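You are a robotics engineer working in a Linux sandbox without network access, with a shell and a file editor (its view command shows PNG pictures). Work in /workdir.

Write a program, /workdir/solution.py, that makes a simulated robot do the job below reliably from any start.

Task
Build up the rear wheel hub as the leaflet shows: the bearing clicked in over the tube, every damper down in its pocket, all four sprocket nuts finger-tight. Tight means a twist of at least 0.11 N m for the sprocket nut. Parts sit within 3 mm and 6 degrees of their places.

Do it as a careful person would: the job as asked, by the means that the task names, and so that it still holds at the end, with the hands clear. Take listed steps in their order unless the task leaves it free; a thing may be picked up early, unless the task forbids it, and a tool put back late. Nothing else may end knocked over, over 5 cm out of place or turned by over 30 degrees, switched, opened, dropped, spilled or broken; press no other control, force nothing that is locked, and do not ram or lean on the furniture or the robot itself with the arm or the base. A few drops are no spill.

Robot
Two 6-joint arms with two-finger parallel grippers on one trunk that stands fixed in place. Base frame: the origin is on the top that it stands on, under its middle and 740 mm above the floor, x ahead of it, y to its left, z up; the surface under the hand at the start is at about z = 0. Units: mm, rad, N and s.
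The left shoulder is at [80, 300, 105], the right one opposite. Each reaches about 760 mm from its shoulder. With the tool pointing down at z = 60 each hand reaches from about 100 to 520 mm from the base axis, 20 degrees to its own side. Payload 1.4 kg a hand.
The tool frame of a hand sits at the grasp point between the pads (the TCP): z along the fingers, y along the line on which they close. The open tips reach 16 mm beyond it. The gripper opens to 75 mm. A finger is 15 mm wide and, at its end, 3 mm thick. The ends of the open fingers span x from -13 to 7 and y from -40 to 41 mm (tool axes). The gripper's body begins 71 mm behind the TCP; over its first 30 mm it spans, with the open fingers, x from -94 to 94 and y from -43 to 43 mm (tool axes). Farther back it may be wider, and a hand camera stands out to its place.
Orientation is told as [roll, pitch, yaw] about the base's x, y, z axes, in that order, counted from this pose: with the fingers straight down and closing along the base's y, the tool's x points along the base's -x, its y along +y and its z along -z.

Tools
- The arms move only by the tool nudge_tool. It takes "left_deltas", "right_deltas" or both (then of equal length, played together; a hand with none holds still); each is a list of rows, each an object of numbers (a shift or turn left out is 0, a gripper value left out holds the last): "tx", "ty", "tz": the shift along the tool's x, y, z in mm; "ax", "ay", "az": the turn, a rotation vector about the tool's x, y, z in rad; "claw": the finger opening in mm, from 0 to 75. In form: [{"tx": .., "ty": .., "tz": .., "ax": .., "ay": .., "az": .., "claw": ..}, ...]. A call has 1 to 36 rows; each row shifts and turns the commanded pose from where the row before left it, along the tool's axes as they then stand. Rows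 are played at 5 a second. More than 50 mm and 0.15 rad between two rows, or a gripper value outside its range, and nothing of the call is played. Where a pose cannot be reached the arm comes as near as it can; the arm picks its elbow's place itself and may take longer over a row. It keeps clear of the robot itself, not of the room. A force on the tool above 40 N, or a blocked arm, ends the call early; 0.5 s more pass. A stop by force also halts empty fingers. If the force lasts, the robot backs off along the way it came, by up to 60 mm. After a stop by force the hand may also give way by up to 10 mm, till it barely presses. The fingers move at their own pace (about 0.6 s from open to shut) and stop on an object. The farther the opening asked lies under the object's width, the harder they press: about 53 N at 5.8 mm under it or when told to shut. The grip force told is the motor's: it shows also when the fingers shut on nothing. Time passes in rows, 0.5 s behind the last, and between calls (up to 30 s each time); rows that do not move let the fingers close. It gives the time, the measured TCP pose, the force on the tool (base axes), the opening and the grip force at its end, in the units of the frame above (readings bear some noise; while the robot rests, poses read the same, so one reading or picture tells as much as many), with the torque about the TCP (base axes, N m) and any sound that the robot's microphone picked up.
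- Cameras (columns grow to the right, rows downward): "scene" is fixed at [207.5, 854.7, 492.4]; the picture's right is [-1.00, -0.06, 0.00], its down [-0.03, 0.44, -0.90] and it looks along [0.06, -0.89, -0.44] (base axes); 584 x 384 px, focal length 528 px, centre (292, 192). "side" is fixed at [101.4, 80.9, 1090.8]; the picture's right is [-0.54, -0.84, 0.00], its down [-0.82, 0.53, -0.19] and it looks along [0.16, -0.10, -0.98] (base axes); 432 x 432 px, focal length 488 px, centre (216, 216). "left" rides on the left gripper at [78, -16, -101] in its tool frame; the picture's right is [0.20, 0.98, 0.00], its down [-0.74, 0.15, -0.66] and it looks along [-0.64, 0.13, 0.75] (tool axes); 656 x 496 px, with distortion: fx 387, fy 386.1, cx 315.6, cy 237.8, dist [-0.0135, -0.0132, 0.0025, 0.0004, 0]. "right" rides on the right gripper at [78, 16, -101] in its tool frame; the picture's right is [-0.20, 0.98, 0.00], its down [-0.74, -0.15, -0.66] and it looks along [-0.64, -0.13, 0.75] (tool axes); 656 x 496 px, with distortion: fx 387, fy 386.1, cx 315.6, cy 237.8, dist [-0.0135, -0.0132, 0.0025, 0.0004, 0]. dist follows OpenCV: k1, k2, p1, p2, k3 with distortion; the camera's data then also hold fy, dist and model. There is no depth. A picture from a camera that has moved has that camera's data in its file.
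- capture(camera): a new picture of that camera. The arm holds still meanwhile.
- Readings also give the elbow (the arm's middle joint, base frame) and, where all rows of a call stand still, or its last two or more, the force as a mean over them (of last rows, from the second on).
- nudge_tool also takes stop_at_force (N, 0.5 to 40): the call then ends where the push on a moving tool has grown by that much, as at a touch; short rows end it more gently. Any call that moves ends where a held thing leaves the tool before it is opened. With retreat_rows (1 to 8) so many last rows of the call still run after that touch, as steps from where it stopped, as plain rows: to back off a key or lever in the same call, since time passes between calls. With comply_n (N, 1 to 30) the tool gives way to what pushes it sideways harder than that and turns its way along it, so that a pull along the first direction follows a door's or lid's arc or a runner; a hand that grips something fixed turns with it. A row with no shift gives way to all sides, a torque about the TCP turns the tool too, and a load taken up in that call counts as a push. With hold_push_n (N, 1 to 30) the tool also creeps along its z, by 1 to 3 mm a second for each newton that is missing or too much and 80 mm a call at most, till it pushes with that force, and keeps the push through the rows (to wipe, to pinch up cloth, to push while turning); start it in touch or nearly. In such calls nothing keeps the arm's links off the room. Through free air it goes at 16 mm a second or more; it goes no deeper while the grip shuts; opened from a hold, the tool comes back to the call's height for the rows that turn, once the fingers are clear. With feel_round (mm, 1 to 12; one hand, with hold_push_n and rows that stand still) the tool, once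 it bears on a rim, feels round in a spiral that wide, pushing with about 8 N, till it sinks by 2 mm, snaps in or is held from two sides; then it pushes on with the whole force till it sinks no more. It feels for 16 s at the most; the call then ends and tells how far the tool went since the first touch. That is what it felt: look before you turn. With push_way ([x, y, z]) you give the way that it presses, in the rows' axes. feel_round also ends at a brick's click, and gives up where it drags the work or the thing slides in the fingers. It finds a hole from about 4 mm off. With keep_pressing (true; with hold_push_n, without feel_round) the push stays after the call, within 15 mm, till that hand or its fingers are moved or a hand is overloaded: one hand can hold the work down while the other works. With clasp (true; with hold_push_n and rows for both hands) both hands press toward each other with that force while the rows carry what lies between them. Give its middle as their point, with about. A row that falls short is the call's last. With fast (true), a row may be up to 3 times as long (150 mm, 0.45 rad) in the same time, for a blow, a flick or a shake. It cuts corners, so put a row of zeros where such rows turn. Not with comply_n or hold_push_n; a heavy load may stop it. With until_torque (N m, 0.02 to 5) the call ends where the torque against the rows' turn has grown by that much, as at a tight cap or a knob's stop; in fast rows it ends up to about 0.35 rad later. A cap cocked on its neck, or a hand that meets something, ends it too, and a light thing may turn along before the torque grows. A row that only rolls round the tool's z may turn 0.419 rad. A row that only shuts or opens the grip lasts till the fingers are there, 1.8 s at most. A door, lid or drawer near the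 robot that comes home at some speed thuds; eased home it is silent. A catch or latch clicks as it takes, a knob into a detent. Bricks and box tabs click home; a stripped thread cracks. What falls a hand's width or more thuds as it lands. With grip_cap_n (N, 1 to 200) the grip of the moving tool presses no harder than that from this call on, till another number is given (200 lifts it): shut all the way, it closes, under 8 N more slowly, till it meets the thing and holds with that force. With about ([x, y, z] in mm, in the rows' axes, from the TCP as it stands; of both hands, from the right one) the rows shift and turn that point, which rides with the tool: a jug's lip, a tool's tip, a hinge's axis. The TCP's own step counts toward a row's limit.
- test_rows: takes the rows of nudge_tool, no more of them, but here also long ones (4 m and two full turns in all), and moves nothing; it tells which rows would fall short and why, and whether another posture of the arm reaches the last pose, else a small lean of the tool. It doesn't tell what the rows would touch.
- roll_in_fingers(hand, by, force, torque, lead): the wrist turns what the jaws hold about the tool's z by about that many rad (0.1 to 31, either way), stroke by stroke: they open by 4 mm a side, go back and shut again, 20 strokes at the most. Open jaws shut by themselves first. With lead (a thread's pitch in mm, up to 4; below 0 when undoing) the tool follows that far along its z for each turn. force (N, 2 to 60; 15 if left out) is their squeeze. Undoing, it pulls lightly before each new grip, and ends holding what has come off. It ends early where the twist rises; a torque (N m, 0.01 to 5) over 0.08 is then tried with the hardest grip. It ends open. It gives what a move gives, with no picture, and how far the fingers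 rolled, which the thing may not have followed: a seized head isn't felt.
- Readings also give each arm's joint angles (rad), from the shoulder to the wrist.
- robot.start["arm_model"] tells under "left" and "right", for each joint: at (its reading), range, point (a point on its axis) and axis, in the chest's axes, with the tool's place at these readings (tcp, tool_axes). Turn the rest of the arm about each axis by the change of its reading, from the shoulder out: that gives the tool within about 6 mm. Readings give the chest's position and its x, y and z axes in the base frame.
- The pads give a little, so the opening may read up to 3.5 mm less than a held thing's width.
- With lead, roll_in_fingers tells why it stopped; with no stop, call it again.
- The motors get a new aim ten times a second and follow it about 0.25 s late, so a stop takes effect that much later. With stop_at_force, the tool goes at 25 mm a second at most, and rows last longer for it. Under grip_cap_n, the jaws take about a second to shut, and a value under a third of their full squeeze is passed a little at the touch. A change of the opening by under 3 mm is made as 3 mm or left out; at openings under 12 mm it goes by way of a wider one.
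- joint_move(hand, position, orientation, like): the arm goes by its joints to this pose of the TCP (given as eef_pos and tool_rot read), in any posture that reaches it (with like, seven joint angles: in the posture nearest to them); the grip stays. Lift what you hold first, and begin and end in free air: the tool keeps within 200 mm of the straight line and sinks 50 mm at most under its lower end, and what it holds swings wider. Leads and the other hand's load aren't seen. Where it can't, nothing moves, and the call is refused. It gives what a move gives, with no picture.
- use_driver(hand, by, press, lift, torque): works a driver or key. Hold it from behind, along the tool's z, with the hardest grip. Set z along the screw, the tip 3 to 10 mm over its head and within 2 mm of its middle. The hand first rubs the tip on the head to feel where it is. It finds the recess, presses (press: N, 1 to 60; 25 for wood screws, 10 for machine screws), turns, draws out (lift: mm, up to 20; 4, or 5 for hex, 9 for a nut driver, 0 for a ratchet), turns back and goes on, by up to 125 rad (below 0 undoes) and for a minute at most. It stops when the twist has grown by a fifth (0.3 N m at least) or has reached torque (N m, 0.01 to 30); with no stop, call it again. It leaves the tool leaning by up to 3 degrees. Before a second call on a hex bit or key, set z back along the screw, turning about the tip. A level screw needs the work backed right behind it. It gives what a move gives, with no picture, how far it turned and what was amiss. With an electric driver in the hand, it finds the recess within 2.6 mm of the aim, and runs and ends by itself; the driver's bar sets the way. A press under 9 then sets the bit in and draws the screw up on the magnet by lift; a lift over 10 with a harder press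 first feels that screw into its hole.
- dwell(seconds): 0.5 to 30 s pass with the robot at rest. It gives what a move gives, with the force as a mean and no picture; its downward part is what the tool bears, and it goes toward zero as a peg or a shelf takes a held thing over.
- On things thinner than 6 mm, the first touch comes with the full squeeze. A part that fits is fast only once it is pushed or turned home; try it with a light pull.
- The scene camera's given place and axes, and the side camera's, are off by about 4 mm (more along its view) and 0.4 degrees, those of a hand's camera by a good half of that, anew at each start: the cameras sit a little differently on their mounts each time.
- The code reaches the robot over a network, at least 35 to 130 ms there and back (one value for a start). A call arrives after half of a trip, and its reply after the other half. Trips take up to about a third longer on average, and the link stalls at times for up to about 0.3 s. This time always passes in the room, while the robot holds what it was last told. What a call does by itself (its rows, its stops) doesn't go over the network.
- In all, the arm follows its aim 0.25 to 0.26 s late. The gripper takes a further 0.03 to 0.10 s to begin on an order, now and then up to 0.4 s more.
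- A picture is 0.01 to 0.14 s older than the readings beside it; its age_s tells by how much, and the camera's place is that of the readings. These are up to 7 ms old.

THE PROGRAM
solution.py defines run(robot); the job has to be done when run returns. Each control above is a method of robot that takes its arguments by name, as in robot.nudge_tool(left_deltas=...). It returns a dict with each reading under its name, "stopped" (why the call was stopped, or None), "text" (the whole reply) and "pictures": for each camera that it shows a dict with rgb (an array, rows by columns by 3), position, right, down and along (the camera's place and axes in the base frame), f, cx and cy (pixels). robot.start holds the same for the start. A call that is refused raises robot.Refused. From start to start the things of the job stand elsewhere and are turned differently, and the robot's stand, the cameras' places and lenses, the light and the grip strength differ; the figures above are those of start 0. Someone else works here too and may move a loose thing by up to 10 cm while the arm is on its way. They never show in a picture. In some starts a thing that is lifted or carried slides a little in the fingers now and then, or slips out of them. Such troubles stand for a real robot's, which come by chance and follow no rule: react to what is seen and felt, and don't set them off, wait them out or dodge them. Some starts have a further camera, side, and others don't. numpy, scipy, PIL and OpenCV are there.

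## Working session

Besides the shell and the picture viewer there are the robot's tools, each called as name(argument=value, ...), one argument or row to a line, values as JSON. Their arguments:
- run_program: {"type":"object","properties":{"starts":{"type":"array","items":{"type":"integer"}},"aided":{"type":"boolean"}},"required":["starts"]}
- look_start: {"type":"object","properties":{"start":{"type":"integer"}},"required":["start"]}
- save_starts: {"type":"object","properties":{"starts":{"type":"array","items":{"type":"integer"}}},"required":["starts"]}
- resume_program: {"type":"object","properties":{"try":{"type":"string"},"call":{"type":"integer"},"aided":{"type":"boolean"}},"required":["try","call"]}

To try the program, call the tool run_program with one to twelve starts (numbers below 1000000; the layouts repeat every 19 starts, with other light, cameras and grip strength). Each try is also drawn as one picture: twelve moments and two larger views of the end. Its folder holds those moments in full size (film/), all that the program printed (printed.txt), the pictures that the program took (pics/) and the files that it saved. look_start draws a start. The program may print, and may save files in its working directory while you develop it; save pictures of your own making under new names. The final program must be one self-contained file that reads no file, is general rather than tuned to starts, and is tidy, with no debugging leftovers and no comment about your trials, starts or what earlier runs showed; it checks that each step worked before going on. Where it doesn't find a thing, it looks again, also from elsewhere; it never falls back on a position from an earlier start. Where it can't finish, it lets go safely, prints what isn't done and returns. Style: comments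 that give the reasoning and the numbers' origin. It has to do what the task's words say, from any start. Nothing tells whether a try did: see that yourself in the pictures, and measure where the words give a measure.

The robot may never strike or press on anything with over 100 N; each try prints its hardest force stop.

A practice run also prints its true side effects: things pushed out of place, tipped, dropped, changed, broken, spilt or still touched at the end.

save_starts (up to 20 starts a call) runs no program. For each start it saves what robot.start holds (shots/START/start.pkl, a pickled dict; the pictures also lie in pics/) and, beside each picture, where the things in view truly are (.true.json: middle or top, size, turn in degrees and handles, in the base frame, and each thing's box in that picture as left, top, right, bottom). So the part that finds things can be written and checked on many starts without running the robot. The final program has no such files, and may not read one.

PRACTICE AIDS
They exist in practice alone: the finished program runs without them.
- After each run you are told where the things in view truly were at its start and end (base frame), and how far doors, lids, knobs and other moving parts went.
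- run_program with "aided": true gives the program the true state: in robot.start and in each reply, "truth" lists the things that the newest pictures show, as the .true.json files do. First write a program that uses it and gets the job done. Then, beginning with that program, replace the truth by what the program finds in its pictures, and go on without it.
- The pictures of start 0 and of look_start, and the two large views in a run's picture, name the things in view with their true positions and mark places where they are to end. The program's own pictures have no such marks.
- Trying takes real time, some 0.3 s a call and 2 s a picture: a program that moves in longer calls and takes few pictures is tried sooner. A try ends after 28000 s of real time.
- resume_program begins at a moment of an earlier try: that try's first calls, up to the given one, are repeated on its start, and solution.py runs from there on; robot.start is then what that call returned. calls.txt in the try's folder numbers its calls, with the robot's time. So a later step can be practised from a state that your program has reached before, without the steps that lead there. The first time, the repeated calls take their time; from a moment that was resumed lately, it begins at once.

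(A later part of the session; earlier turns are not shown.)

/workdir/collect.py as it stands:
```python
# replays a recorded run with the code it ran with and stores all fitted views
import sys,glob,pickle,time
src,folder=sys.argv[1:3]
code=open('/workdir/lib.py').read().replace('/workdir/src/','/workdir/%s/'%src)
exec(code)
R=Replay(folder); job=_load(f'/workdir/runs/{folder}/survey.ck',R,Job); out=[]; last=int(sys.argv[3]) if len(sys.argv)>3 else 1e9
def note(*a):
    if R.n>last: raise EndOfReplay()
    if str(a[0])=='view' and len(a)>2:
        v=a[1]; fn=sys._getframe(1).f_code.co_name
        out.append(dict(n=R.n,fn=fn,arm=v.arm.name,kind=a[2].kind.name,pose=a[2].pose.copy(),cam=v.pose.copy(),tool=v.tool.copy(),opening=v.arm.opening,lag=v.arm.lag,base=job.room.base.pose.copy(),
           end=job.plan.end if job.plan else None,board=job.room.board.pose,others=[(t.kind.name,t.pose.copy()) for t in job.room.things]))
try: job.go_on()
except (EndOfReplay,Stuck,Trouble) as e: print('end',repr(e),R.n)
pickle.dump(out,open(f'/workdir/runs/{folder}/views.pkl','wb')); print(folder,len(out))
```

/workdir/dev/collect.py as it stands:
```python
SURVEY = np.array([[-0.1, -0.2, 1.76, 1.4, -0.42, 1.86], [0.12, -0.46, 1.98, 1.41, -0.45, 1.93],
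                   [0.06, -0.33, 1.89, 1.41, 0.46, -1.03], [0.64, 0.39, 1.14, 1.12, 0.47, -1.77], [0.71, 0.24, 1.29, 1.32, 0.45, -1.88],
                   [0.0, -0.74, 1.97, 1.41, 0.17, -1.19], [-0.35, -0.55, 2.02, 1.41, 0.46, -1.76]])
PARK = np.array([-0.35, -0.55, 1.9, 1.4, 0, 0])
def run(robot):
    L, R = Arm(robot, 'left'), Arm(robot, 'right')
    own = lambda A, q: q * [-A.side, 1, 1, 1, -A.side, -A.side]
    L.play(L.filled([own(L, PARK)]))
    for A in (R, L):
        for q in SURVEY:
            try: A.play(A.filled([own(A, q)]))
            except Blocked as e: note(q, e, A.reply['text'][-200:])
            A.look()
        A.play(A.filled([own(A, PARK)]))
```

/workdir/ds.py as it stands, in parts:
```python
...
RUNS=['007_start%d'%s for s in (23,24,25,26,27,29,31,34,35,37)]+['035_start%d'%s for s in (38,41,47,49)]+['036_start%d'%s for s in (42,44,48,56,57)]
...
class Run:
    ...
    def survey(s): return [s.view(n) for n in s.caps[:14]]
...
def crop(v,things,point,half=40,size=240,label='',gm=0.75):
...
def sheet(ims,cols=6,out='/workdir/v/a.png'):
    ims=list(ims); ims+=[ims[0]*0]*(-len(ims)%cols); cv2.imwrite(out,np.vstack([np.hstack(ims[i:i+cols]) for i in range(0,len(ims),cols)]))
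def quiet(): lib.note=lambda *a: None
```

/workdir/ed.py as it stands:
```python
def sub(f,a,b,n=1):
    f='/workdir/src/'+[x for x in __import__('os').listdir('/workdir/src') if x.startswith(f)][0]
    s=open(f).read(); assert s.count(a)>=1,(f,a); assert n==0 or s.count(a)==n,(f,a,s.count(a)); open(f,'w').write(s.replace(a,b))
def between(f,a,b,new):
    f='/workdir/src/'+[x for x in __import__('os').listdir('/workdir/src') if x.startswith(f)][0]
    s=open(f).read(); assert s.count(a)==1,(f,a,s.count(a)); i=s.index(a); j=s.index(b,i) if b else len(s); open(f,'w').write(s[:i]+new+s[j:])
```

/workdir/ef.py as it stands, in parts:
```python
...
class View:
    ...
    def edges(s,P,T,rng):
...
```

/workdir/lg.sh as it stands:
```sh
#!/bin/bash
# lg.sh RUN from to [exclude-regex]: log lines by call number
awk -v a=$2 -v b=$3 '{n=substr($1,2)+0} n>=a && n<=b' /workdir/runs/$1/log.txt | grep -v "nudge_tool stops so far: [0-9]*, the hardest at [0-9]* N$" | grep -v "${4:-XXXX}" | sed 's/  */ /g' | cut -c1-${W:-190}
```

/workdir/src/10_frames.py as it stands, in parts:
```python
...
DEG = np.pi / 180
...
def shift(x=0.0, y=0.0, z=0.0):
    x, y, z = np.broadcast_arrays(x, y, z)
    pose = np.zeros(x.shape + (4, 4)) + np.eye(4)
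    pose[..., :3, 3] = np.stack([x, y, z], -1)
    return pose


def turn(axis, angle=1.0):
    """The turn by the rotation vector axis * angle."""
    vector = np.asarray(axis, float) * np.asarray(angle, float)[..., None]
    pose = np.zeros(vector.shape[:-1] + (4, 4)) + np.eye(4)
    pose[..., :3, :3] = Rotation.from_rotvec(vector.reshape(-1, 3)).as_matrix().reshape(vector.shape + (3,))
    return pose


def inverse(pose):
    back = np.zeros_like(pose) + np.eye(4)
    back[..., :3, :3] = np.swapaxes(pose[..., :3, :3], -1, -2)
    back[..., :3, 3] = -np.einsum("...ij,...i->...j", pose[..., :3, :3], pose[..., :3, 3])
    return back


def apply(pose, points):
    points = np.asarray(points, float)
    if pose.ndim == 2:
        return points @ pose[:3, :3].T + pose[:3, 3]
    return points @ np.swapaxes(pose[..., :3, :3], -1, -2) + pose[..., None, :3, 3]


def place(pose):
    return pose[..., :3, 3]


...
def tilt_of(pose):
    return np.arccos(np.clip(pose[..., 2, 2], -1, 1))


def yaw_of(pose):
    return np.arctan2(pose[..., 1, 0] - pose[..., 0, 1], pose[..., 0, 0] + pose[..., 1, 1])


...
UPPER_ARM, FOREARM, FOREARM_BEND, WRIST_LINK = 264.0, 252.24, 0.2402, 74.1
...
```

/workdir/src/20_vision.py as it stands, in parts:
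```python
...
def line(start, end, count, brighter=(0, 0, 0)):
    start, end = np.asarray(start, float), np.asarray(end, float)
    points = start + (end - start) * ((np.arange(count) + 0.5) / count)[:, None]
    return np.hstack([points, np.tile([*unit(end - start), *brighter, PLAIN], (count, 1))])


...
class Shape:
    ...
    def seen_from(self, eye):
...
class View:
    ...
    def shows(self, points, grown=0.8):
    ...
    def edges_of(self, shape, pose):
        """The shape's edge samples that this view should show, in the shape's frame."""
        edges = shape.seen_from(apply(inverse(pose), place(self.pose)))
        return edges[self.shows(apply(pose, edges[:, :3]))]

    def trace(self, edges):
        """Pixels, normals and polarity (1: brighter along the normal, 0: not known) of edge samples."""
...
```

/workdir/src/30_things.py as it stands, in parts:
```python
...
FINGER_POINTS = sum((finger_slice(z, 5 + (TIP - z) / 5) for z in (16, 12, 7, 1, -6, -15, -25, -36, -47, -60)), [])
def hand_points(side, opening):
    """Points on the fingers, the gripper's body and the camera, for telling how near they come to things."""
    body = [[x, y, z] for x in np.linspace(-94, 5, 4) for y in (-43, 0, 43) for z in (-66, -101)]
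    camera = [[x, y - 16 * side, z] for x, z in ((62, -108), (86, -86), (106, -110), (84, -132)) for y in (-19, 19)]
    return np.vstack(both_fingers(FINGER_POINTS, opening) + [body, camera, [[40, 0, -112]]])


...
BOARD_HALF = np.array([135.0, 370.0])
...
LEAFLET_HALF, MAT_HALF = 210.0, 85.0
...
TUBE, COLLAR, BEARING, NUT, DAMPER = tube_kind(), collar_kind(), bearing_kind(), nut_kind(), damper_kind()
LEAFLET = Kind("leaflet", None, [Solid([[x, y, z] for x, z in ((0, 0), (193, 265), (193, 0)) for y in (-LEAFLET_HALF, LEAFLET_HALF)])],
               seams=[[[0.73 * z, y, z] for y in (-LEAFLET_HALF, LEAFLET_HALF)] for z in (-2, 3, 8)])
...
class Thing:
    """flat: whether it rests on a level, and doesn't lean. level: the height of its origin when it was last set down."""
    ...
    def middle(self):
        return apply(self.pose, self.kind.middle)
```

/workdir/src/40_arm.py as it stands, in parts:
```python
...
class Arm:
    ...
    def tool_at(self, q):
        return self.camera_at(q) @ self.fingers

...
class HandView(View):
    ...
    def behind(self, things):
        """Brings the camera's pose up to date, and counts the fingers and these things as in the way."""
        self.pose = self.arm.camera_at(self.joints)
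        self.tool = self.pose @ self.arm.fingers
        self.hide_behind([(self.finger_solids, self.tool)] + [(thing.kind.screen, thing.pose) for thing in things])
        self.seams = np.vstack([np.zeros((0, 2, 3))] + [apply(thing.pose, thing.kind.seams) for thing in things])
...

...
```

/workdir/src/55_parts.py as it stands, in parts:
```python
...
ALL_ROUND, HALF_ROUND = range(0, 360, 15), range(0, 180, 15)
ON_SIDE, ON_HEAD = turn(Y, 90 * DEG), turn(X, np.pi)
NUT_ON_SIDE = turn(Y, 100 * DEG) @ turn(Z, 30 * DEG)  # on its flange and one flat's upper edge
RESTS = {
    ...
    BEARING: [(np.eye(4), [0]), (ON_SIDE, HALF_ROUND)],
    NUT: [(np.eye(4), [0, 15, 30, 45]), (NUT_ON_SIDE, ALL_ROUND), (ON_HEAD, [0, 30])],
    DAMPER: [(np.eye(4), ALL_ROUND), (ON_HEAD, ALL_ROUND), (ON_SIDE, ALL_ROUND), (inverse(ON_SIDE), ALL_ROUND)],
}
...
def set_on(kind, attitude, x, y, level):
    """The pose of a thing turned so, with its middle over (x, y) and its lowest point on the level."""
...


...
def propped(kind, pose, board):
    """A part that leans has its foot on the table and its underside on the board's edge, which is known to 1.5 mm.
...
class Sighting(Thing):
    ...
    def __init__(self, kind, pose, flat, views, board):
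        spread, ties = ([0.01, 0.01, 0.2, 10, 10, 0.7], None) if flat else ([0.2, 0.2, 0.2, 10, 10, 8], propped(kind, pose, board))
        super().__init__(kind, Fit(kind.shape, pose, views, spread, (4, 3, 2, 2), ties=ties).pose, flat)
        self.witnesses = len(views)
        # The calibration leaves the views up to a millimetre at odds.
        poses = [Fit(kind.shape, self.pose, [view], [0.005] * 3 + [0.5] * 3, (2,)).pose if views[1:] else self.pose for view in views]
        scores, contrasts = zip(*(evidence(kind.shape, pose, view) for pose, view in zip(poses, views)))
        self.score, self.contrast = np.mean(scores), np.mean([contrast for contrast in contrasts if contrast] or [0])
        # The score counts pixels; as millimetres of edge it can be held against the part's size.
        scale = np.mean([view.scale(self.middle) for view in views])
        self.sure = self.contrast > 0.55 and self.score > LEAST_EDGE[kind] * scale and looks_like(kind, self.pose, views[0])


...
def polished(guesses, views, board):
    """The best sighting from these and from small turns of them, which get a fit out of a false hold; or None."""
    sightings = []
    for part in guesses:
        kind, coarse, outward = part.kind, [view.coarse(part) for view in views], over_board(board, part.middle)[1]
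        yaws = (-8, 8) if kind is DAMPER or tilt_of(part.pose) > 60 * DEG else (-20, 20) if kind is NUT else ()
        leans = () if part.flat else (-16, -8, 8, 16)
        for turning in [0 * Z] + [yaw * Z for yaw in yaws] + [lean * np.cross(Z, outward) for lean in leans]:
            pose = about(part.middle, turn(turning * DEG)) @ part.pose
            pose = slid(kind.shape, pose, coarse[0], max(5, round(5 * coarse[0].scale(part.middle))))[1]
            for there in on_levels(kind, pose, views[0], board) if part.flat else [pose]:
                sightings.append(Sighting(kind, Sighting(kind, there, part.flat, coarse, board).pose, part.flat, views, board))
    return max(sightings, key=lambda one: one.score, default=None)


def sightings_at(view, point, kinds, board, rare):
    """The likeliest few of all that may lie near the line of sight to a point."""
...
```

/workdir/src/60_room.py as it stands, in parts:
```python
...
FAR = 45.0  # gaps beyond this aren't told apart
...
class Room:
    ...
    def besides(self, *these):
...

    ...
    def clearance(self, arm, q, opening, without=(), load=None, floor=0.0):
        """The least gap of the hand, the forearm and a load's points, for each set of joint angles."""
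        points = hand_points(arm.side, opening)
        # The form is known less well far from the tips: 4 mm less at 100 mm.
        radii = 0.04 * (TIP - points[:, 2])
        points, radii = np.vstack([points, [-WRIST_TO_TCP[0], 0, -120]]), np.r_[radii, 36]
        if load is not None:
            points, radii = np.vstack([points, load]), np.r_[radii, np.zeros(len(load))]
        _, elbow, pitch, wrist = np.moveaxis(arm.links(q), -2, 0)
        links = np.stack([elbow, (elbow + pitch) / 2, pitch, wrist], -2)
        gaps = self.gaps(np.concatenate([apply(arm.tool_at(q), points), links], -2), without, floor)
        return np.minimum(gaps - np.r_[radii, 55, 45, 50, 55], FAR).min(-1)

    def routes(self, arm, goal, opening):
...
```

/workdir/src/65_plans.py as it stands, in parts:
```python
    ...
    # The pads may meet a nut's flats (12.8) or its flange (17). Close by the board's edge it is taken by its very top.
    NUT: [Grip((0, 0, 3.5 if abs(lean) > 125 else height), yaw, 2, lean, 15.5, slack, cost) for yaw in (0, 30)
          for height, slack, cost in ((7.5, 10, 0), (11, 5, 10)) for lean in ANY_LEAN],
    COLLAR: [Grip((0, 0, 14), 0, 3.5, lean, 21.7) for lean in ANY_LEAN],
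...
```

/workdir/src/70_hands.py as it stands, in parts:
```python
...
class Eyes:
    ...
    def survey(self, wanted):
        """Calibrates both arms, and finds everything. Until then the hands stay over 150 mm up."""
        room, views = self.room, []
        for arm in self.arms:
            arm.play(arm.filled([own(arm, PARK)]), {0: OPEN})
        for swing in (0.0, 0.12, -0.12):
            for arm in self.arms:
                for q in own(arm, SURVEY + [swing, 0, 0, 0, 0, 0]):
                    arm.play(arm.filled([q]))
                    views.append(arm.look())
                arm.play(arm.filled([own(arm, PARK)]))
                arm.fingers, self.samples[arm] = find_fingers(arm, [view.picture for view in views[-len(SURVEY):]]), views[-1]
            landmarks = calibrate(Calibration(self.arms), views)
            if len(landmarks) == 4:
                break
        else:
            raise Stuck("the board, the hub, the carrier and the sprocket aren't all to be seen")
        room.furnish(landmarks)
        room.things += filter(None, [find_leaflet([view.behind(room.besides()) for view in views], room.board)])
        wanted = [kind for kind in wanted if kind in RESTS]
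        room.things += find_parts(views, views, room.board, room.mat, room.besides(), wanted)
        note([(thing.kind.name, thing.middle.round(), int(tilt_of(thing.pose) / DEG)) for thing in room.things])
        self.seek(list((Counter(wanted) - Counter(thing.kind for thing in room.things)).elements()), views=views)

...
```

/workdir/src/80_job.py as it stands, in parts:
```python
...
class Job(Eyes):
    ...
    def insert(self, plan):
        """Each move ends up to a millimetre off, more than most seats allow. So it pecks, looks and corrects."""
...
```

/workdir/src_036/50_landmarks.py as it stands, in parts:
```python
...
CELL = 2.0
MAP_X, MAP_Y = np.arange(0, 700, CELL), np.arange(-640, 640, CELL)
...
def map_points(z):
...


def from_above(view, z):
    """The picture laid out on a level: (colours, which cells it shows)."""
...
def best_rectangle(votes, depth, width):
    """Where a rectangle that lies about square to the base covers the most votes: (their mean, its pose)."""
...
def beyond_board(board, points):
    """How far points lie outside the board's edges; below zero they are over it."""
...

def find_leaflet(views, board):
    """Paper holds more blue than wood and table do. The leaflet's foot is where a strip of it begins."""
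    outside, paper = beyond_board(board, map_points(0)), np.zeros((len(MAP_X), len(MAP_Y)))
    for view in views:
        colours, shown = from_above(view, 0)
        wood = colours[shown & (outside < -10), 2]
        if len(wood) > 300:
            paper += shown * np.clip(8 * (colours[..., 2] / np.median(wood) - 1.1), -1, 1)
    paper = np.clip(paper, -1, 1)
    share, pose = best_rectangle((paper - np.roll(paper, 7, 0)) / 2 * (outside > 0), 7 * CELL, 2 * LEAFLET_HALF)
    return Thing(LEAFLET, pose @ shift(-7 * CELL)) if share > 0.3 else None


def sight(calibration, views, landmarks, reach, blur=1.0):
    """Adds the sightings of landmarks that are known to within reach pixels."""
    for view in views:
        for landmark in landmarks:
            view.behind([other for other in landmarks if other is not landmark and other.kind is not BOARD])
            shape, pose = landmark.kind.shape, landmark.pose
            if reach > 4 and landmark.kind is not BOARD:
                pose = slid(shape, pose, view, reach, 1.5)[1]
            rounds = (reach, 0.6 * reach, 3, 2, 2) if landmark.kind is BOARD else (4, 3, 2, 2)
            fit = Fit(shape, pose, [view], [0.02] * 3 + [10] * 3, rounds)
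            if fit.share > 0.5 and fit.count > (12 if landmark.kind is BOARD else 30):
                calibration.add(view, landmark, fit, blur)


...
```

```bash
cd /workdir && cat > t32.py <<'E'
from ds import *
quiet()
for name in RUNS+['037_start%d'%s for s in (61,63,67,75)]:
    r=Run(name); views=r.survey(); room=r.room
    lf=find_leaflet([v.behind(room.besides(room.board,room.mat)) for v in views],room.board)
    tr=[t for t in layout_truth(r.start%19) if 'leaf' in t['name'] or 'instr' in t['name'] or 'card' in t['name']]
    b=[t for t in layout_truth(r.start%19) if 'board' in t['name']][0]['centre']
    print(name,r.start%19,lf and (place(inverse(room.board.pose)@lf.pose)[:2].round(),round(yaw_of(inverse(room.board.pose)@lf.pose)/DEG,1)),[(np.array(t['centre'])-b).round() for t in tr],b)
E
time python3 t32.py
```

```text
007_start23 4 (array([158., -43.]), np.float64(2.8)) [array([269., -45., 120.])] [350.0, -90.0, 13.0]
007_start24 5 (array([164.,   2.]), np.float64(-1.1)) [] [350.0, 10.0, 13.0]
007_start25 6 (array([165.,  20.]), np.float64(1.5)) [array([277.,  11., 120.])] [350.0, 60.0, 13.0]
007_start26 7 (array([162., -25.]), np.float64(0.7)) [] [350.0, 10.0, 13.0]
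007_start27 8 (array([161.,  14.]), np.float64(0.6)) [] [300.0, -40.0, 13.0]
007_start29 10 (array([162.,  16.]), np.float64(-0.3)) [array([273.,  19., 120.])] [350.0, 160.0, 13.0]
007_start31 12 (array([-367., -472.]), np.float64(-1.2)) [array([270., -16., 120.])] [350.0, 60.0, 13.0]
007_start34 15 (array([165., -29.]), np.float64(1.3)) [] [350.0, -40.0, 13.0]
007_start35 16 (array([154.,  34.]), np.float64(-1.9)) [] [300.0, -40.0, 13.0]
007_start37 18 (array([168.,   1.]), np.float64(0.5)) [array([275.,   0., 120.])] [350.0, 60.0, 13.0]
035_start38 0 (array([162.,  -4.]), np.float64(0.2)) [] [350.0, 10.0, 13.0]
035_start41 3 (array([ 163., -110.]), np.float64(-0.4)) [array([ 272., -108.,  120.])] [350.0, 60.0, 13.0]
035_start47 9 (array([158.,  33.]), np.float64(1.7)) [] [350.0, 10.0, 13.0]
035_start49 11 (array([163.,  -0.]), np.float64(-1.0)) [array([275.,   0., 120.])] [350.0, 60.0, 13.0]
036_start42 4 (array([156., -45.]), np.float64(2.4)) [array([269., -45., 120.])] [350.0, -90.0, 13.0]
036_start44 6 (array([165.,  23.]), np.float64(1.7)) [array([277.,  11., 120.])] [350.0, 60.0, 13.0]
036_start48 10 (array([160.,  27.]), np.float64(-0.5)) [array([273.,  19., 120.])] [350.0, 160.0, 13.0]
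036_start56 18 (array([161.,  -1.]), np.float64(0.4)) [array([275.,   0., 120.])] [350.0, 60.0, 13.0]
036_start57 0 (array([163.,  -3.]), np.float64(0.4)) [] [350.0, 10.0, 13.0]
037_start61 4 (array([170., -48.]), np.float64(2.2)) [array([269., -45., 120.])] [350.0, -90.0, 13.0]
037_start63 6 (array([179.,  13.]), np.float64(0.3)) [array([277.,  11., 120.])] [350.0, 60.0, 13.0]
037_start67 10 (array([176.,  19.]), np.float64(0.4)) [array([273.,  19., 120.])] [350.0, 160.0, 13.0]
037_start75 18 (array([177.,   3.]), np.float64(-0.1)) [array([275.,   0., 120.])] [350.0, 60.0, 13.0]
real	0m32.698s
user	0m32.620s
sys	0m1.932s
```

```bash
cd /workdir && sed -i 's/room.besides(room.board,room.mat))/room.besides(room.board,room.mat,r.L.get(LEAFLET)))/' t32.py && python3 t32.py | cut -c1-120
```

```text
007_start23 4 (array([172., -48.]), np.float64(2.8)) [array([269., -45., 120.])] [350.0, -90.0, 13.0]
007_start24 5 (array([178.,   3.]), np.float64(-0.1)) [] [350.0, 10.0, 13.0]
007_start25 6 (array([179.,  11.]), np.float64(0.5)) [array([277.,  11., 120.])] [350.0, 60.0, 13.0]
007_start26 7 (array([177., -22.]), np.float64(2.2)) [] [350.0, 10.0, 13.0]
007_start27 8 (array([175.,   1.]), np.float64(0.1)) [] [300.0, -40.0, 13.0]
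007_start29 10 (array([176.,  19.]), np.float64(0.2)) [array([273.,  19., 120.])] [350.0, 160.0, 13.0]
007_start31 12 (array([173., -11.]), np.float64(-1.2)) [array([270., -16., 120.])] [350.0, 60.0, 13.0]
007_start34 15 (array([179., -27.]), np.float64(1.3)) [] [350.0, -40.0, 13.0]
007_start35 16 (array([168.,  39.]), np.float64(-2.4)) [] [300.0, -40.0, 13.0]
007_start37 18 (array([178.,   3.]), np.float64(0.5)) [array([275.,   0., 120.])] [350.0, 60.0, 13.0]
035_start38 0 (array([176.,   2.]), np.float64(0.2)) [] [350.0, 10.0, 13.0]
035_start41 3 (array([ 174., -107.]), np.float64(-0.9)) [array([ 272., -108.,  120.])] [350.0, 60.0, 13.0]
035_start47 9 (array([173.,  24.]), np.float64(1.2)) [] [350.0, 10.0, 13.0]
035_start49 11 (array([176.,   5.]), np.float64(-0.0)) [array([275.,   0., 120.])] [350.0, 60.0, 13.0]
036_start42 4 (array([170., -48.]), np.float64(2.4)) [array([269., -45., 120.])] [350.0, -90.0, 13.0]
036_start44 6 (array([178.,  12.]), np.float64(0.7)) [array([277.,  11., 120.])] [350.0, 60.0, 13.0]
036_start48 10 (array([175.,  18.]), np.float64(0.5)) [array([273.,  19., 120.])] [350.0, 160.0, 13.0]
036_start56 18 (array([178.,   3.]), np.float64(-0.1)) [array([275.,   0., 120.])] [350.0, 60.0, 13.0]
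036_start57 0 (array([177.,   1.]), np.float64(-0.1)) [] [350.0, 10.0, 13.0]
037_start61 4 (array([170., -48.]), np.float64(2.2)) [array([269., -45., 120.])] [350.0, -90.0, 13.0]
037_start63 6 (array([179.,  13.]), np.float64(0.3)) [array([277.,  11., 120.])] [350.0, 60.0, 13.0]
037_start67 10 (array([176.,  19.]), np.float64(0.4)) [array([273.,  19., 120.])] [350.0, 160.0, 13.0]
037_start75 18 (array([177.,   3.]), np.float64(-0.1)) [array([275.,   0., 120.])] [350.0, 60.0, 13.0]
```

```bash
cd /workdir && python3 - <<'E'
from ed import *
between('50','def find_leaflet','def sight(','''def find_leaflet(views, board):
    """Paper holds more blue than wood and table do. The leaflet's foot is where a strip of it begins.

    If it doesn't show, all that lies 30 mm and more behind the board is kept clear of in its stead.
    """
    local, paper = apply(inverse(board.pose), map_points(0)), np.zeros((len(MAP_X), len(MAP_Y)))
    for view in views:
        colours, shown = from_above(view, 0)
        wood = colours[shown & (beyond_board(board, map_points(0)) < -10), 2]
        if len(wood) > 300:
            paper += shown * np.clip(8 * (colours[..., 2] / np.median(wood) - 1.1), -1, 1)
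    paper = np.clip(paper, -1, 1)
    share, pose = best_rectangle((paper - np.roll(paper, 7, 0)) / 2 * (local[..., 0] > BOARD_HALF[0]), 7 * CELL, 2 * LEAFLET_HALF)
    poses = [pose @ shift(-7 * CELL)] if share > 0.3 else board.pose @ shift(BOARD_HALF[0] + 30, [-LEAFLET_HALF, LEAFLET_HALF])
    return [Thing(LEAFLET, pose) for pose in poses]


''')
sub('70','room.things += filter(None, [find_leaflet([view.behind(room.besides()) for view in views], room.board)])','room.things += find_leaflet([view.behind(room.besides(room.board, room.mat)) for view in views], room.board)')
E
cat t30.py; grep -n "at \[" runs/037_start63/log.txt | head -40 | cut -c1-150; python3 tr.py 2>/dev/null | sed -n 1,5p | cut -c1-300
```

```text
# full find_parts on the recorded surveys
from ds import *
import sys,lib
cv2.setNumThreads(1)
names=RUNS[int(sys.argv[1])::2] if sys.argv[1].isdigit() else sys.argv[1:]
for name in names:
    log=open(f'/workdir/v/fp_{name}.txt','w'); lib.note=lambda *a: print(*a,file=log,flush=True)
    r=Run(name); V=r.survey(); t0=time.time()
    F=find_parts(V,V,r.board,r.room.mat,r.room.besides(),[TUBE,BEARING,COLLAR]+[DAMPER,NUT]*4)
    pickle.dump([(p.kind.name,p.pose,p.flat) for p in F],open(f'/workdir/runs/{name}/parts2.pkl','wb'))
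    out=[]
    for p in F:
        k,q,tilt=r.nearest(p.middle); e=np.linalg.norm(q-p.middle); t=tilt_of(p.pose)/DEG
        if k in (TUBE,BEARING,COLLAR): t=min(t,180-t); tilt=min(tilt,180-tilt)
        if k is not p.kind or e>4 or abs(t-tilt)>8: out.append('%s(%d,%d) t%d/%d e%.0f s%d c%.2f w%d'%(p.kind.name,*p.middle[:2],t,tilt,e,p.score,p.contrast,p.witnesses))
    miss=['%s(%d,%d)t%d'%(k.name,*q[:2],tilt) for k,q,tilt in r.T if not any(p.kind is k and np.linalg.norm(p.middle-q)<12 for p in F)]
    print(name,'L%d'%(r.start%19),'%ds'%(time.time()-t0),len(F),'of',len(r.T),'odd',out,'missed',miss,flush=True)
7:[32 126s]    at [ 212. -170.   12.] 3 4 bearing 0 [ 225. -170.   18.] 116 0.83 True
8:[32 132s]    at [ 196. -264.   12.] 3 5 collar 0 [ 195. -263.   12.] 49 0.78 True
9:[32 138s]    at [ 292. -132.   12.] 3 5 damper 0 [ 303. -110.   24.] 113 0.79 True
10:[32 143s]    at [ 396. -310.   12.] 3 5 damper 0 [ 412. -302.   23.] 131 0.85 True
11:[32 148s]    at [ 390. -216.   12.] 3 5 damper 0 [ 412. -213.   23.] 98 0.8 True
12:[32 154s]    at [ 438. -100.   12.] 3 5 damper 0 [429. -98.  23.] 118 0.85 True
13:[32 157s]    at [440. 164.  12.] 3 5 nut 0 [437. 161.  18.] 23 0.73 True
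14:[32 164s]    at [ 170. -110.   12.] 3 15 tube 0 [ 177. -121.   22.] 42 0.68 True
15:[32 165s]    at [174.  16.  12.] 1 5 nut 0 [173.  15.   6.] 25 0.78 True
16:[32 166s]    at [ 386. -326.   12.] 1 3 nut 179 [ 390. -326.    6.] 8 0.6 True
17:[32 167s]    at [ 272. -322.   12.] 1 4 nut 179 [ 268. -320.    6.] 4 0.48 False
18:[32 169s]    at [500. -28.  12.] 1 5 nut 100 [504. -26.   7.] 7 0.54 False
19:[32 174s]    at [498. -26.  12.] 3 15 nut 99 [503. -27.   7.] 10 0.58 True
20:[32 175s]    at [ 290. -322.   12.] 1 5 nut 99 [ 292. -323.    7.] 4 0.48 False
21:[32 176s]    at [ 272. -322.   12.] 1 5 nut 99 [ 275. -323.    7.] 5 0.5 False
22:[32 179s]    at [ 504. -198.   12.] 3 15 nut 0 [ 504. -198.    7.] 16 0.66 True
23:[32 182s]    at [530. 166.  12.] 3 15 nut 100 [539. 168.   7.] 5 0.5 False
24:[32 183s]    at [ 462. -326.   12.] 1 5 nut 100 [ 470. -327.    7.] 4 0.47 False
25:[32 183s]    at [ 318. -324.   12.] 3 5 nut 100 [ 317. -322.   19.] 0 0.39 False
26:[32 185s]    at [ 436. -326.   12.] 1 2 nut 99 [ 418. -319.   19.] 7 0.58 True
27:[32 186s]    at [ 208. -300.   12.] 3 5 nut 179 [ 210. -304.    6.] 0 0.4 False
28:[32 192s]    at [ 638. -148.   12.] 2 10 nut 99 [ 643. -148.    7.] 5 0.53 False
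29:[32 193s]    at [ 338. -324.   12.] 1 5 nut 99 [ 338. -326.    7.] 5 0.5 False
30:[32 195s]    at [334. 322.  12.] 1 3 nut 0 [337. 316.  18.] 4 0.53 False
31:[32 203s]    at [420. 334.  12.] 1 4 nut 179 [425. 334.  18.] 2 0.47 False
38:[35 231s]    at [574. 168.  12.] 1 5 nut 100 [573. 167.   7.] 21 0.59 True
39:[35 232s]    at [570. 180.  12.] 1 5 nut 179 [575. 194.   6.] 17 0.56 True
40:[35 232s]    at [570. 198.  12.] 1 5 nut 99 [575. 203.   7.] 21 0.6 True
41:[35 233s]    at [612.  62.  12.] 1 5 nut 100 [615.  70.   7.] 36 0.66 True
51:[54 275s]    at [502. -24.  12.] 1 5 nut 99 [505. -21.   7.] 9 0.49 False
53:[59 285s]    at [502. -36.  12.] 2 5 nut 99 [505. -31.   8.] 5 0.45 False
57:[72 310s]    at [218.  94.  12.] 1 5 nut 100 [220.  97.  19.] 9 0.47 False
58:[72 311s]    at [216.  14.  12.] 1 5 nut 100 [219.  17.  19.] 9 0.49 False
60:[77 326s]    at [430. 326.  12.] 1 3 nut 179 [428. 330.  18.] 5 0.46 False
62:[82 338s]    at [ 222. -194.   12.] 1 1 nut 100 [ 224. -193.   19.] 9 0.5 False
64:[85 345s]    at [220. 104.  12.] 2 5 nut 100 [224.  97.  19.] -2 0.38 False
67:[95 363s]    at [ 560. -160.   12.] 2 10 nut 100 [ 563. -165.    7.] 5 0.48 False
68:[95 364s]    at [ 580. -176.   12.] 2 10 nut 100 [ 576. -165.    8.] 6 0.51 False
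74:[116 406s]    at [498. -26.  12.] 1 5 nut 99 [503. -27.   7.] 19 0.55 False
75:[116 406s]    at [556. -28.  12.] 2 5 nut 100 [564. -31.   7.] 0 0.39 False
--- 0
D(478,-142,22 y29) D(449,37,22 y-144) D(339,-272,22 y-81) D(435,-333,22 y110) SPR(392,282,29 y-90) BOARD(350,10,13 y-90) TUBE(217,50,34 y-81) BRG(149,13,6 y-129) HUB(315,10,49 y-90) COL(263,-274,24 y-95) CAR(280,170,33 y-90) N(390,-129,19 y40) N(439,-205,19 y172) N(197,-106,7 y-58) N(242,-336,19 y88
--- 1
D(463,2,22 y144) D(430,-95,22 y-2) D(328,-197,22 y109) D(256,-323,17 y-67 t25) SPR(392,332,29 y-90) BOARD(350,60,13 y-90) TUBE(185,-19,22 y-82) BRG(148,-94,6 y-161) HUB(315,60,49 y-90) COL(180,-202,12 y69) CAR(280,220,33 y-90) N(319,-135,19 y179) N(377,-51,19 y-150) N(203,97,7 y-133) N(417,-330,7 y-
--- 2
```

```bash
cd /workdir && W=900 ./lg.sh 037_start63 32 32 "at \[|sightings" | grep stand; W=200 ./lg.sh 037_start63 33 130 "at \[\|sightings\|test_rows"; python3 tr.py | grep -A1 -- "--- 6$"
```

```text
[32 203s] [('stand', array([ 29., 0., 350.]), 0), ('hub', array([321., 51., 49.]), 0), ('carrier', array([290., 212., 33.]), 0), ('sprocket', array([405., 321., 29.]), 0), ('board', array([356., 50., 6.]), 0), ('mat', array([321., 51., 13.]), 0), ('bars', array([405., 321., 18.]), 0), ('surroundings', array([356., 50., 400.]), 0), ('bearing', array([ 225., -170., 18.]), 0), ('collar', array([ 195., -263., 12.]), 0), ('damper', array([ 303., -110., 24.]), 0), ('damper', array([ 412., -302., 23.]), 0), ('damper', array([ 412., -213., 23.]), 0), ('damper', array([429., -98., 23.]), 0), ('nut', array([437., 161., 18.]), 0), ('tube', array([ 177., -121., 22.]), 0), ('nut', array([173., 15., 6.]), 0), ('nut', array([ 504., -198., 7.]), 0), ('nut', array([503., -27., 7.]), 99)]
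[35 233s] seek ['nut'] right [507. -57. 247.] [('nut', array([615., 70., 7.]), 100)]
[35 235s] PLAN nut [615. 70. 7.] 100 left lean 24 cost 59.85 False [150. -60. 7.]
[39 246s] > nudge_tool stopped in row 16 (left hand): the force on the tool passed its limit at 40 N (the readings are from after the stop); the commanded pose is now the measured one
[39 246s] TROUBLE stopped in row 16 (left hand): the force on the tool passed its limit at 40 N (the readings are from after the stop); the commanded pose is now the measured one
[40 250s] PLAN nut [615. 70. 7.] 100 left lean 18 cost 60.55 False [ 310. -200. 19.]
[43 254s] other (-34, 0.16) (-25, 0.19, 99)
[43 254s] see nut (-34, 0.16, True, array([ 0. , -0. , 7.96, 0.85, 5.02, 0.15]), 'z', 8.525191101155306)
[43 254s] TROUBLE the nut isn't where it was
[49 265s] seek ['nut'] right [363. 33. 223.] []
[54 275s] seek ['nut'] left [503. 136. 242.] []
[59 285s] seek ['nut'] right [484. -88. 239.] []
[64 294s] seek ['nut'] left [431. 152. 270.] []
[69 302s] seek ['nut'] right [ 275. -388. 261.] []
[72 313s] seek ['nut'] right [125. 109. 228.] []
[77 326s] seek ['nut'] left [252. 430. 245.] []
[82 338s] seek ['nut'] right [ 268. -235. 261.] []
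[85 345s] seek ['nut'] right [153. -55. 268.] []
[90 354s] seek ['nut'] left [379. 275. 223.] []
[95 364s] seek ['nut'] right [ 297. -454. 233.] []
[98 372s] seek ['nut'] right [450. -28. 220.] []
[103 381s] seek ['nut'] left [385. 278. 267.] []
[108 390s] seek ['nut'] right [ 238. -339. 239.] []
[113 399s] seek ['nut'] left [496. 322. 247.] []
[116 406s] seek ['nut'] left [395. 34. 265.] []
[121 416s] seek ['nut'] right [ 291. -185. 239.] []
[126 426s] seek ['nut'] left [288. 324. 239.] []
--- 6
D(426,-86,22 y96) D(300,-101,22 y162) D(412,-202,22 y-90) D(415,-291,22 y-44) SPR(392,332,29 y-90) {'name': 'hub leaflet', 'centre': [627.0, 71.0, 133.0], 'size': [420.0, 193.0, 265.0], 'yaw': -89.0, 'tilt': 0, 'foot_top_z': [0.0, 265.0], 'box': [-32, 172, 266, 508]} BOARD(350,60,13 y-90) TUBE(175,-115,22 y116) BRG(224,-163,18 y-161) HUB(315,60,49 y-90) COL(197,-256,12 y27) CAR(280,220,33 y-90) N(499,-14,8 y-12 t101) N(428,172,19 y-175) N(169,20,7 y-124) N(504,-184,7 y-61)
```

```bash
cd /workdir && W=200 ./lg.sh 037_start63 32 32 "at \[\|sightings\|stand"; cat > /tmp/a.py <<'E'
import sys; sys.path.insert(0,'/workdir')
from ds import *
quiet()
r=Run('037_start63'); p=np.array([503,-26,7.]); ims=[]
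for n in r.caps:
    v=r.view(n).behind([])
    if v.shows(p[None])[0]: ims.append(crop(v,[],p,30,240,'%d %s'%(n,place(v.pose).round())))
sheet(ims[:18],6)
E
python3 /tmp/a.py
```

```text
[32 51s] fingers 0.75
[32 203s] checkpoint survey
[32 203s] checkpoint tube
[32 203s] checkpoint collar
[32 203s] checkpoint bearing
[32 208s] TROUBLE the nut can't be reached as it seems to lie
```

View /workdir/v/a.png

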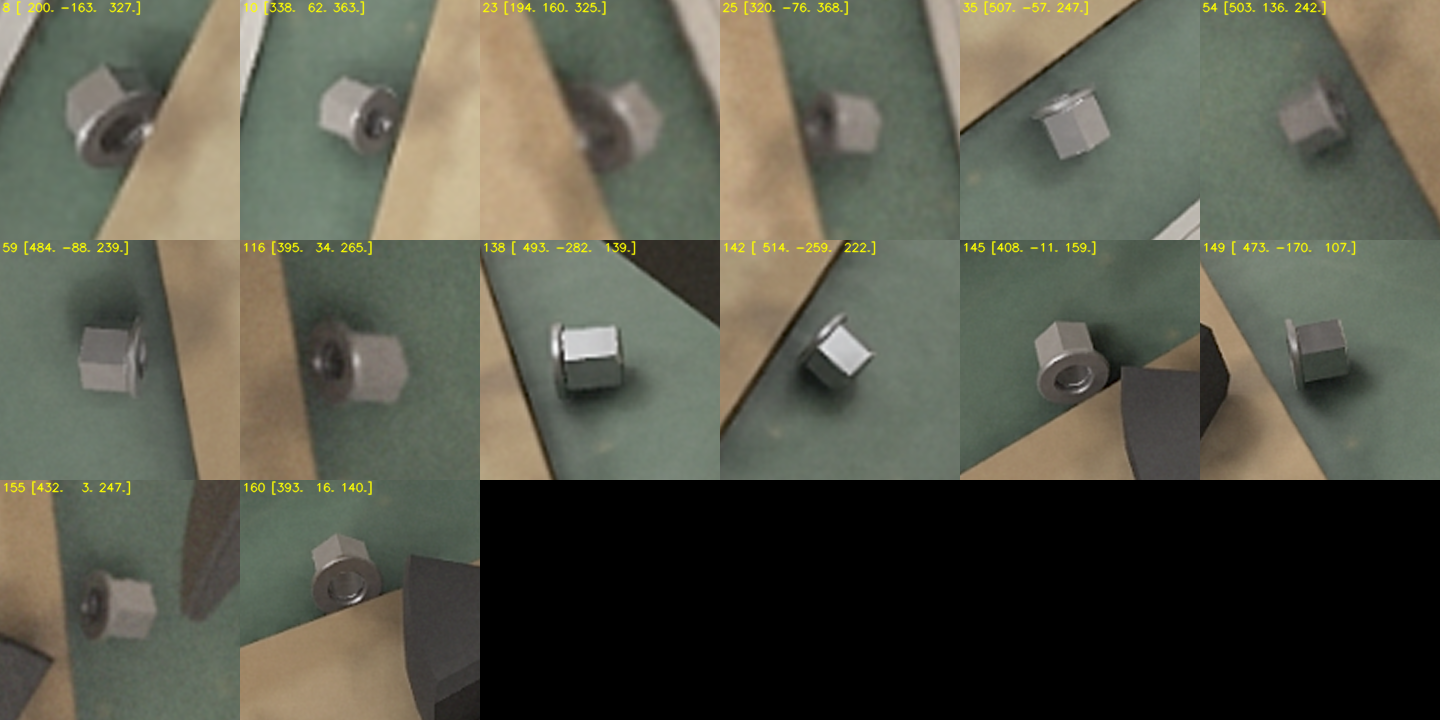

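```bash
cd /workdir && python3 - <<'E'
from ed import *
sub('55','NUT_ON_SIDE = turn(Y, 100 * DEG) @ turn(Z, 30 * DEG)  # on its flange and one flat\'s upper edge','NUT_ON_SIDE = turn(Y, 100 * DEG)  # on its flange and its upper edge, rolled any way')
sub('55','(NUT_ON_SIDE, ALL_ROUND), (ON_HEAD, [0, 30])],','(ON_HEAD, [0, 30])]\n    + [(NUT_ON_SIDE @ turn(Z, roll * DEG), ALL_ROUND) for roll in (0, 20, 40)],')
sub('55','''        spread, ties = ([0.01, 0.01, 0.2, 10, 10, 0.7], None) if flat else ([0.2, 0.2, 0.2, 10, 10, 8], propped(kind, pose, board))
''','''        spread, ties = ([0.01, 0.01, 0.2, 10, 10, 0.7], None) if flat else ([0.2, 0.2, 0.2, 10, 10, 8], propped(kind, pose, board))
        roll = np.r_[0.3 * (kind is NUT) * pose[:3, 2], 0, 0, 0]
        spread = np.diag(np.square(spread)) + np.outer(roll, roll)
''')
sub('55','''        yaws = (-8, 8) if kind is DAMPER or tilt_of(part.pose) > 60 * DEG else (-20, 20) if kind is NUT else ()
        leans = () if part.flat else (-16, -8, 8, 16)
        for turning in [0 * Z] + [yaw * Z for yaw in yaws] + [lean * np.cross(Z, outward) for lean in leans]:
''','''        yaws = [yaw * Z for yaw in (-8, 8) if kind is DAMPER or abs(part.pose[2, 2]) < 0.5]
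        rolls = [roll * part.pose[:3, 2] for roll in (-20, 20) if kind is NUT]
        leans = [lean * np.cross(Z, outward) for lean in (-16, -8, 8, 16) if not part.flat]
        for turning in [0 * Z] + yaws + rolls + leans:
''')
E
cat > /tmp/a.py <<'E'
import sys; sys.path.insert(0,'/workdir')
from ds import *
quiet()
ims=[]
for name,p,last in (('037_start63',[503,-26,7.],120),('037_start67',[502,209,7.],57),('037_start67',[202,-210,7.],200),('037_start67',[250,0,20.],78)):
  r=Run(name); p=np.array(p)
  for n in r.caps:
    v=r.view(n).behind([r.board])
    if n<last and v.shows(p[None]+[0,0,5])[0] and (p[2]<10 or n>70):
        t0=time.time(); S=sightings_at(v,p,[NUT],r.board,True); b=polished(S[:2],[v],r.board)
        if b: 
            z=b.pose[:3,2]; roll=np.arcsin(np.clip(b.pose[2,1]/np.hypot(*b.pose[2,:2]),-1,1))/DEG; roll=np.arctan2(b.pose[2,1],b.pose[2,0])/DEG%60
            ims.append(crop(v,[b],p,22,200,'%d s%d c%.2f t%d\nyaw %d roll %d\n%s %.1fs'%(n,b.score,b.contrast,tilt_of(b.pose)/DEG,np.arctan2(z[1],z[0])/DEG,roll,b.middle.round(),time.time()-t0)))
sheet(ims[:28],7)
E
python3 /tmp/a.py
```

```text
(no output)
```

View /workdir/v/a.png

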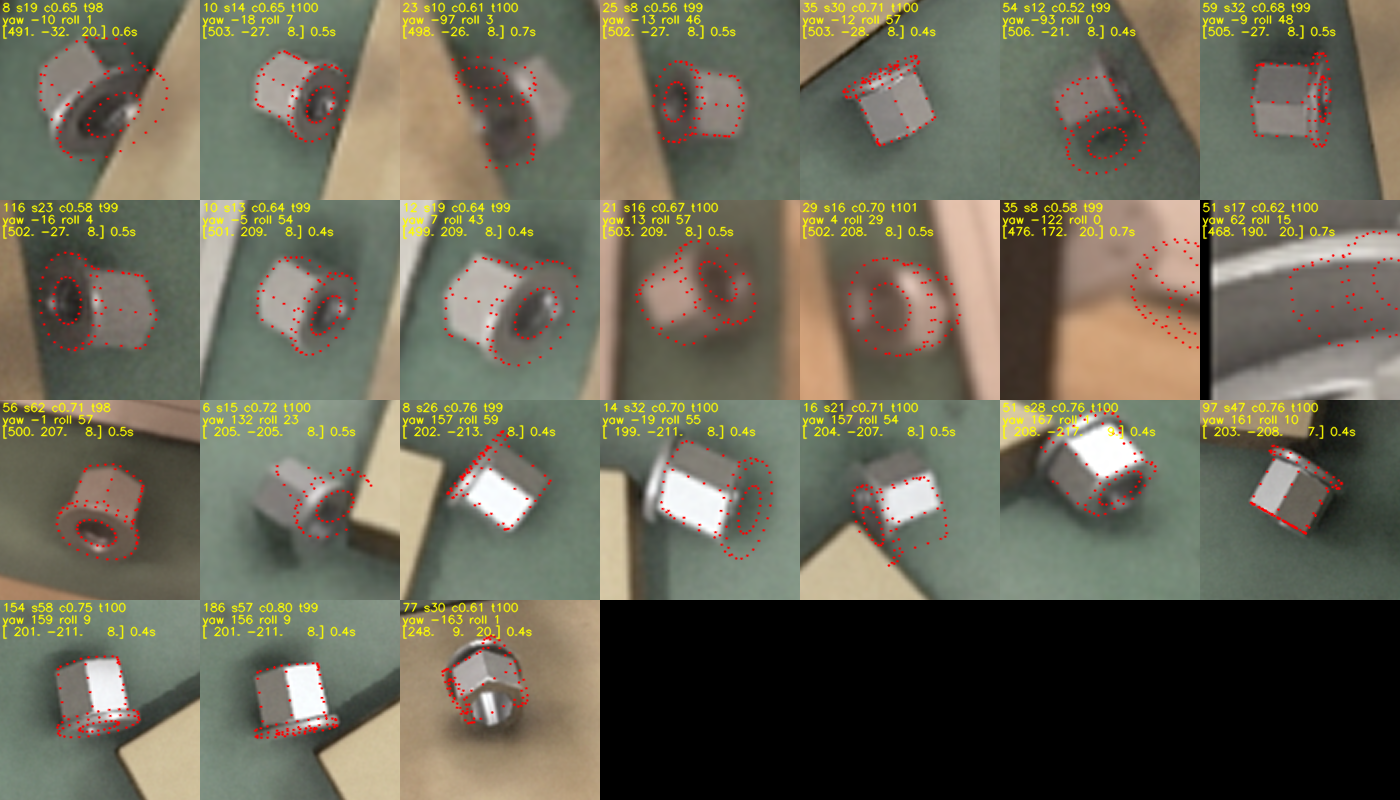

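```bash
cd /workdir && cat > /tmp/a.py <<'E'
import sys; sys.path.insert(0,'/workdir')
from ds import *
quiet()
ims=[]
r=Run('037_start67'); p=np.array([250,0,20.]); v=r.view(77).behind([r.board])
ims.append(crop(v,[],p,18,350))
for yaw in (-90,-75):
  for roll in (0,30):
    g=Thing(NUT,set_on(NUT,turn(Z,yaw*DEG)@NUT_ON_SIDE@turn(Z,roll*DEG),*p[:2],12))
    b=polished([g],[v],r.board); z=b.pose[:3,2]
    ims.append(crop(v,[b],p,18,350,'s%d c%.2f t%d yaw %d roll %d %s'%(b.score,b.contrast,tilt_of(b.pose)/DEG,np.arctan2(z[1],z[0])/DEG,np.arctan2(b.pose[2,1],b.pose[2,0])/DEG%60,b.middle.round())))
v=r.view(82).behind([]); ims.append(crop(v,[],apply(v.tool,[0,0,12.]),18,350))
v=r.view(66).behind([]); ims.append(crop(v,[],apply(v.tool,[0,0,12.]),18,350))
v=r.view(14).behind([]); ims.append(crop(v,[],[202,-210,7.],18,350))
sheet(ims,4)
E
python3 /tmp/a.py
```

```text
(no output)
```

View /workdir/v/a.png

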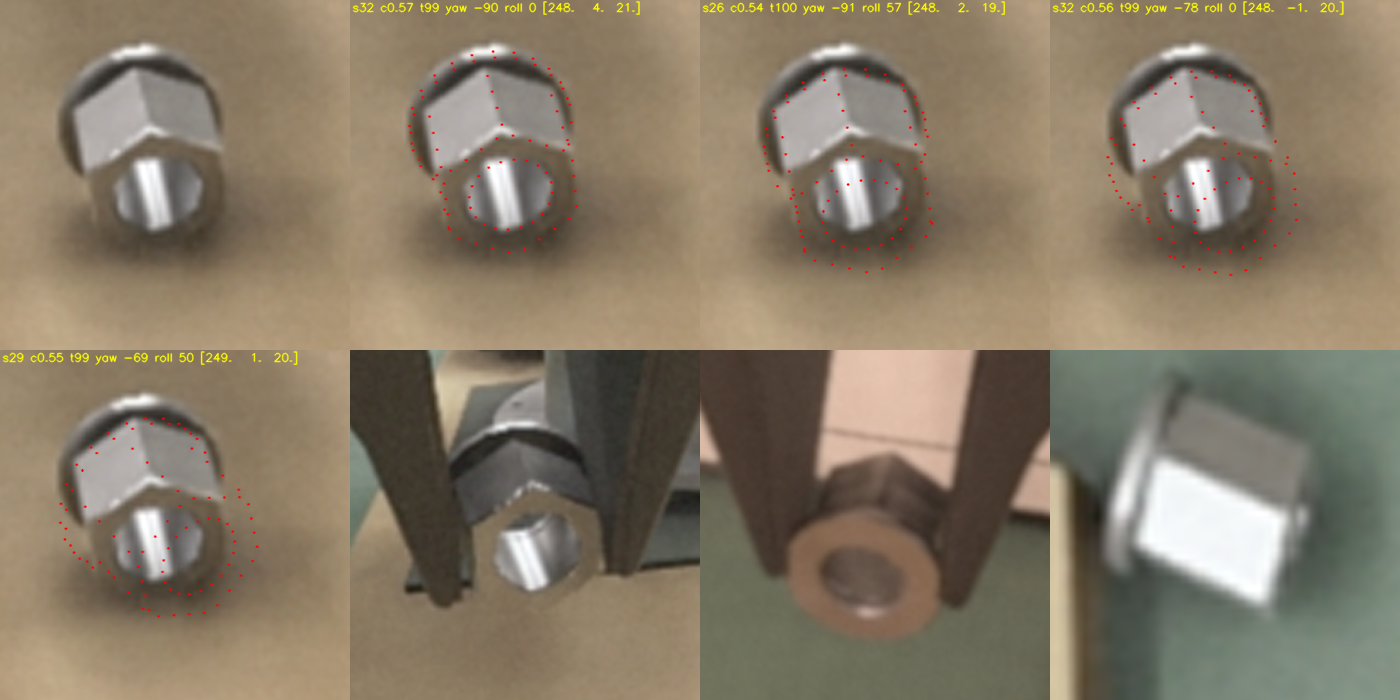

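```bash
cd /workdir && cat t6.py; python3 - <<'E'
from ed import *
sub('20','''        edges = shape.seen_from(apply(inverse(pose), place(self.pose)))
        return''','''        edges = shape.seen_from(apply(inverse(pose), place(self.pose)))
        if not shape.dark and abs(pose[2, 2]) < 0.5:
            edges[:, 6:9] = 0  # a shiny bore is dark only while it stands upright
        return''')
sub('30','''    body = [[x, y, z] for x in np.linspace(-94, 5, 4) for y in (-43, 0, 43) for z in (-66, -101)]
''','''    # They lie so close that the standing tube can't pass between them.
    grid = [[x, y, z] for x in np.linspace(-94, 5, 7) for y in np.linspace(-43, 43, 7) for z in (-66, -83, -101)]
    body = [[x, y, z] for x, y, z in grid if x == -94 or abs(y) == 43 or z == -66 and x < -40]
''')
sub('60','''        _, elbow, pitch, wrist = np.moveaxis(arm.links(q), -2, 0)
        links = np.stack([elbow, (elbow + pitch) / 2, pitch, wrist], -2)
        gaps = self.gaps(np.concatenate([apply(arm.tool_at(q), points), links], -2), without, floor)
        return np.minimum(gaps - np.r_[radii, 55, 45, 50, 55], FAR).min(-1)
''','''        shoulder, elbow, pitch, wrist = np.moveaxis(arm.links(q)[..., None, :], -3, 0)
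        points = apply(arm.tool_at(q), points)
        gaps = self.gaps(np.concatenate([points, elbow, (elbow + pitch) / 2, pitch, wrist], -2), without, floor)
        # The robot stops its hand 76 mm from the upper arm's middle line.
        along = np.clip(((points - shoulder) * (elbow - shoulder)).sum(-1, keepdims=True) / UPPER_ARM ** 2, 0, 1)
        free = np.linalg.norm(points - shoulder - along * (elbow - shoulder), axis=-1).min(-1) - 80
        return np.minimum(np.minimum(gaps - np.r_[radii, 55, 45, 50, 55], FAR).min(-1), np.where(free > 0, FAR, free))
''')
sub('65','for yaw in (0, 30)\n','for yaw in (0, 15, 30, 45)\n')
E
python3 -c "
from lib import *
print(len(hand_points(1,30)),len(FINGER_POINTS))"
```

```text
from ds import *
import sys
quiet(); cv2.setNumThreads(1)
def show(p):
    if not p: return '-'
    part=p.part; T=part.pose@p.symmetry@p.grip.tool
    return '%s%d c%.1f pt%d'%(p.arm.name[0],round(p.grip.lean/DEG),p.cost,180-tilt_of(T)/DEG)+('' if p.seats else ' -> %s t%d'%(apply(p.end,part.kind.middle).round()[:2].astype(int),tilt_of(p.end)/DEG))
def bench(name):
    r=Run(name); r.room.things+=[Thing(KN[n],p,f) for n,p,f in pickle.load(open(f'/workdir/runs/{name}/parts2.pkl','rb'))]
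    if LEAFLET in r.L and r.L[LEAFLET] not in r.room.things: r.room.things.append(r.L[LEAFLET])
    return r
if __name__=='__main__':
  for name in RUNS[int(sys.argv[1])::2] if sys.argv[1].isdigit() else sys.argv[1:]:
    r=bench(name); room=r.room; arms=[r.arms['right'],r.arms['left']]; J=Job.__new__(Job); J.room=room; J.arms=arms; J.planner=P=Planner(room,arms)
    print('==',name,r.start%19,place(room.base.pose).round(),flush=True); easy=[]
    for kind in ORDER:
        if not room.loose(kind): print('  no',kind.name); continue
        t=time.time(); d=cheapest(filter(None,map(P.direct,room.loose(kind)))); out=show(d); plain=d and d.cost<=11
        for k in range(4):
            if d and d.cost<=11: break
            q=cheapest(filter(None,[d]+[P.relayed(p) for p in room.loose(kind)]))
            if q: out+=' | %s t%d relay '%(q.part.middle.round()[:2].astype(int),tilt_of(q.part.pose)/DEG)+show(q)
            if not q or q.seats: d=q; break
            part=q.part; part.pose=set_on(kind,turn(Z,yaw_of(q.end)) if tilt_of(q.end)<.9 else turn(rotvec(q.end)),*apply(q.end,kind.middle)[:2],apply(q.end,kind.points)[:,2].min())
            d=cheapest(filter(None,map(P.direct,room.loose(kind)))); out+=' | then '+show(d)
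        if d and kind is not NUT and not P.pressing(d): out+=' NO PRESS'; plain=False
        if plain: easy.append('%s:%.0f'%(kind.name[:2],d.cost))
        else: print('  ',kind.name,out,'%.0fs'%(time.time()-t),'' if d else 'FAIL %s'%[(p.middle.round(),int(tilt_of(p.pose)/DEG)) for p in room.loose(kind)],flush=True)
        if d: room.assembly.append(d.part); J.take_as_home(d)
        else: room.things.remove(room.loose(kind)[0])
    print('   ',*easy)
277 98
```

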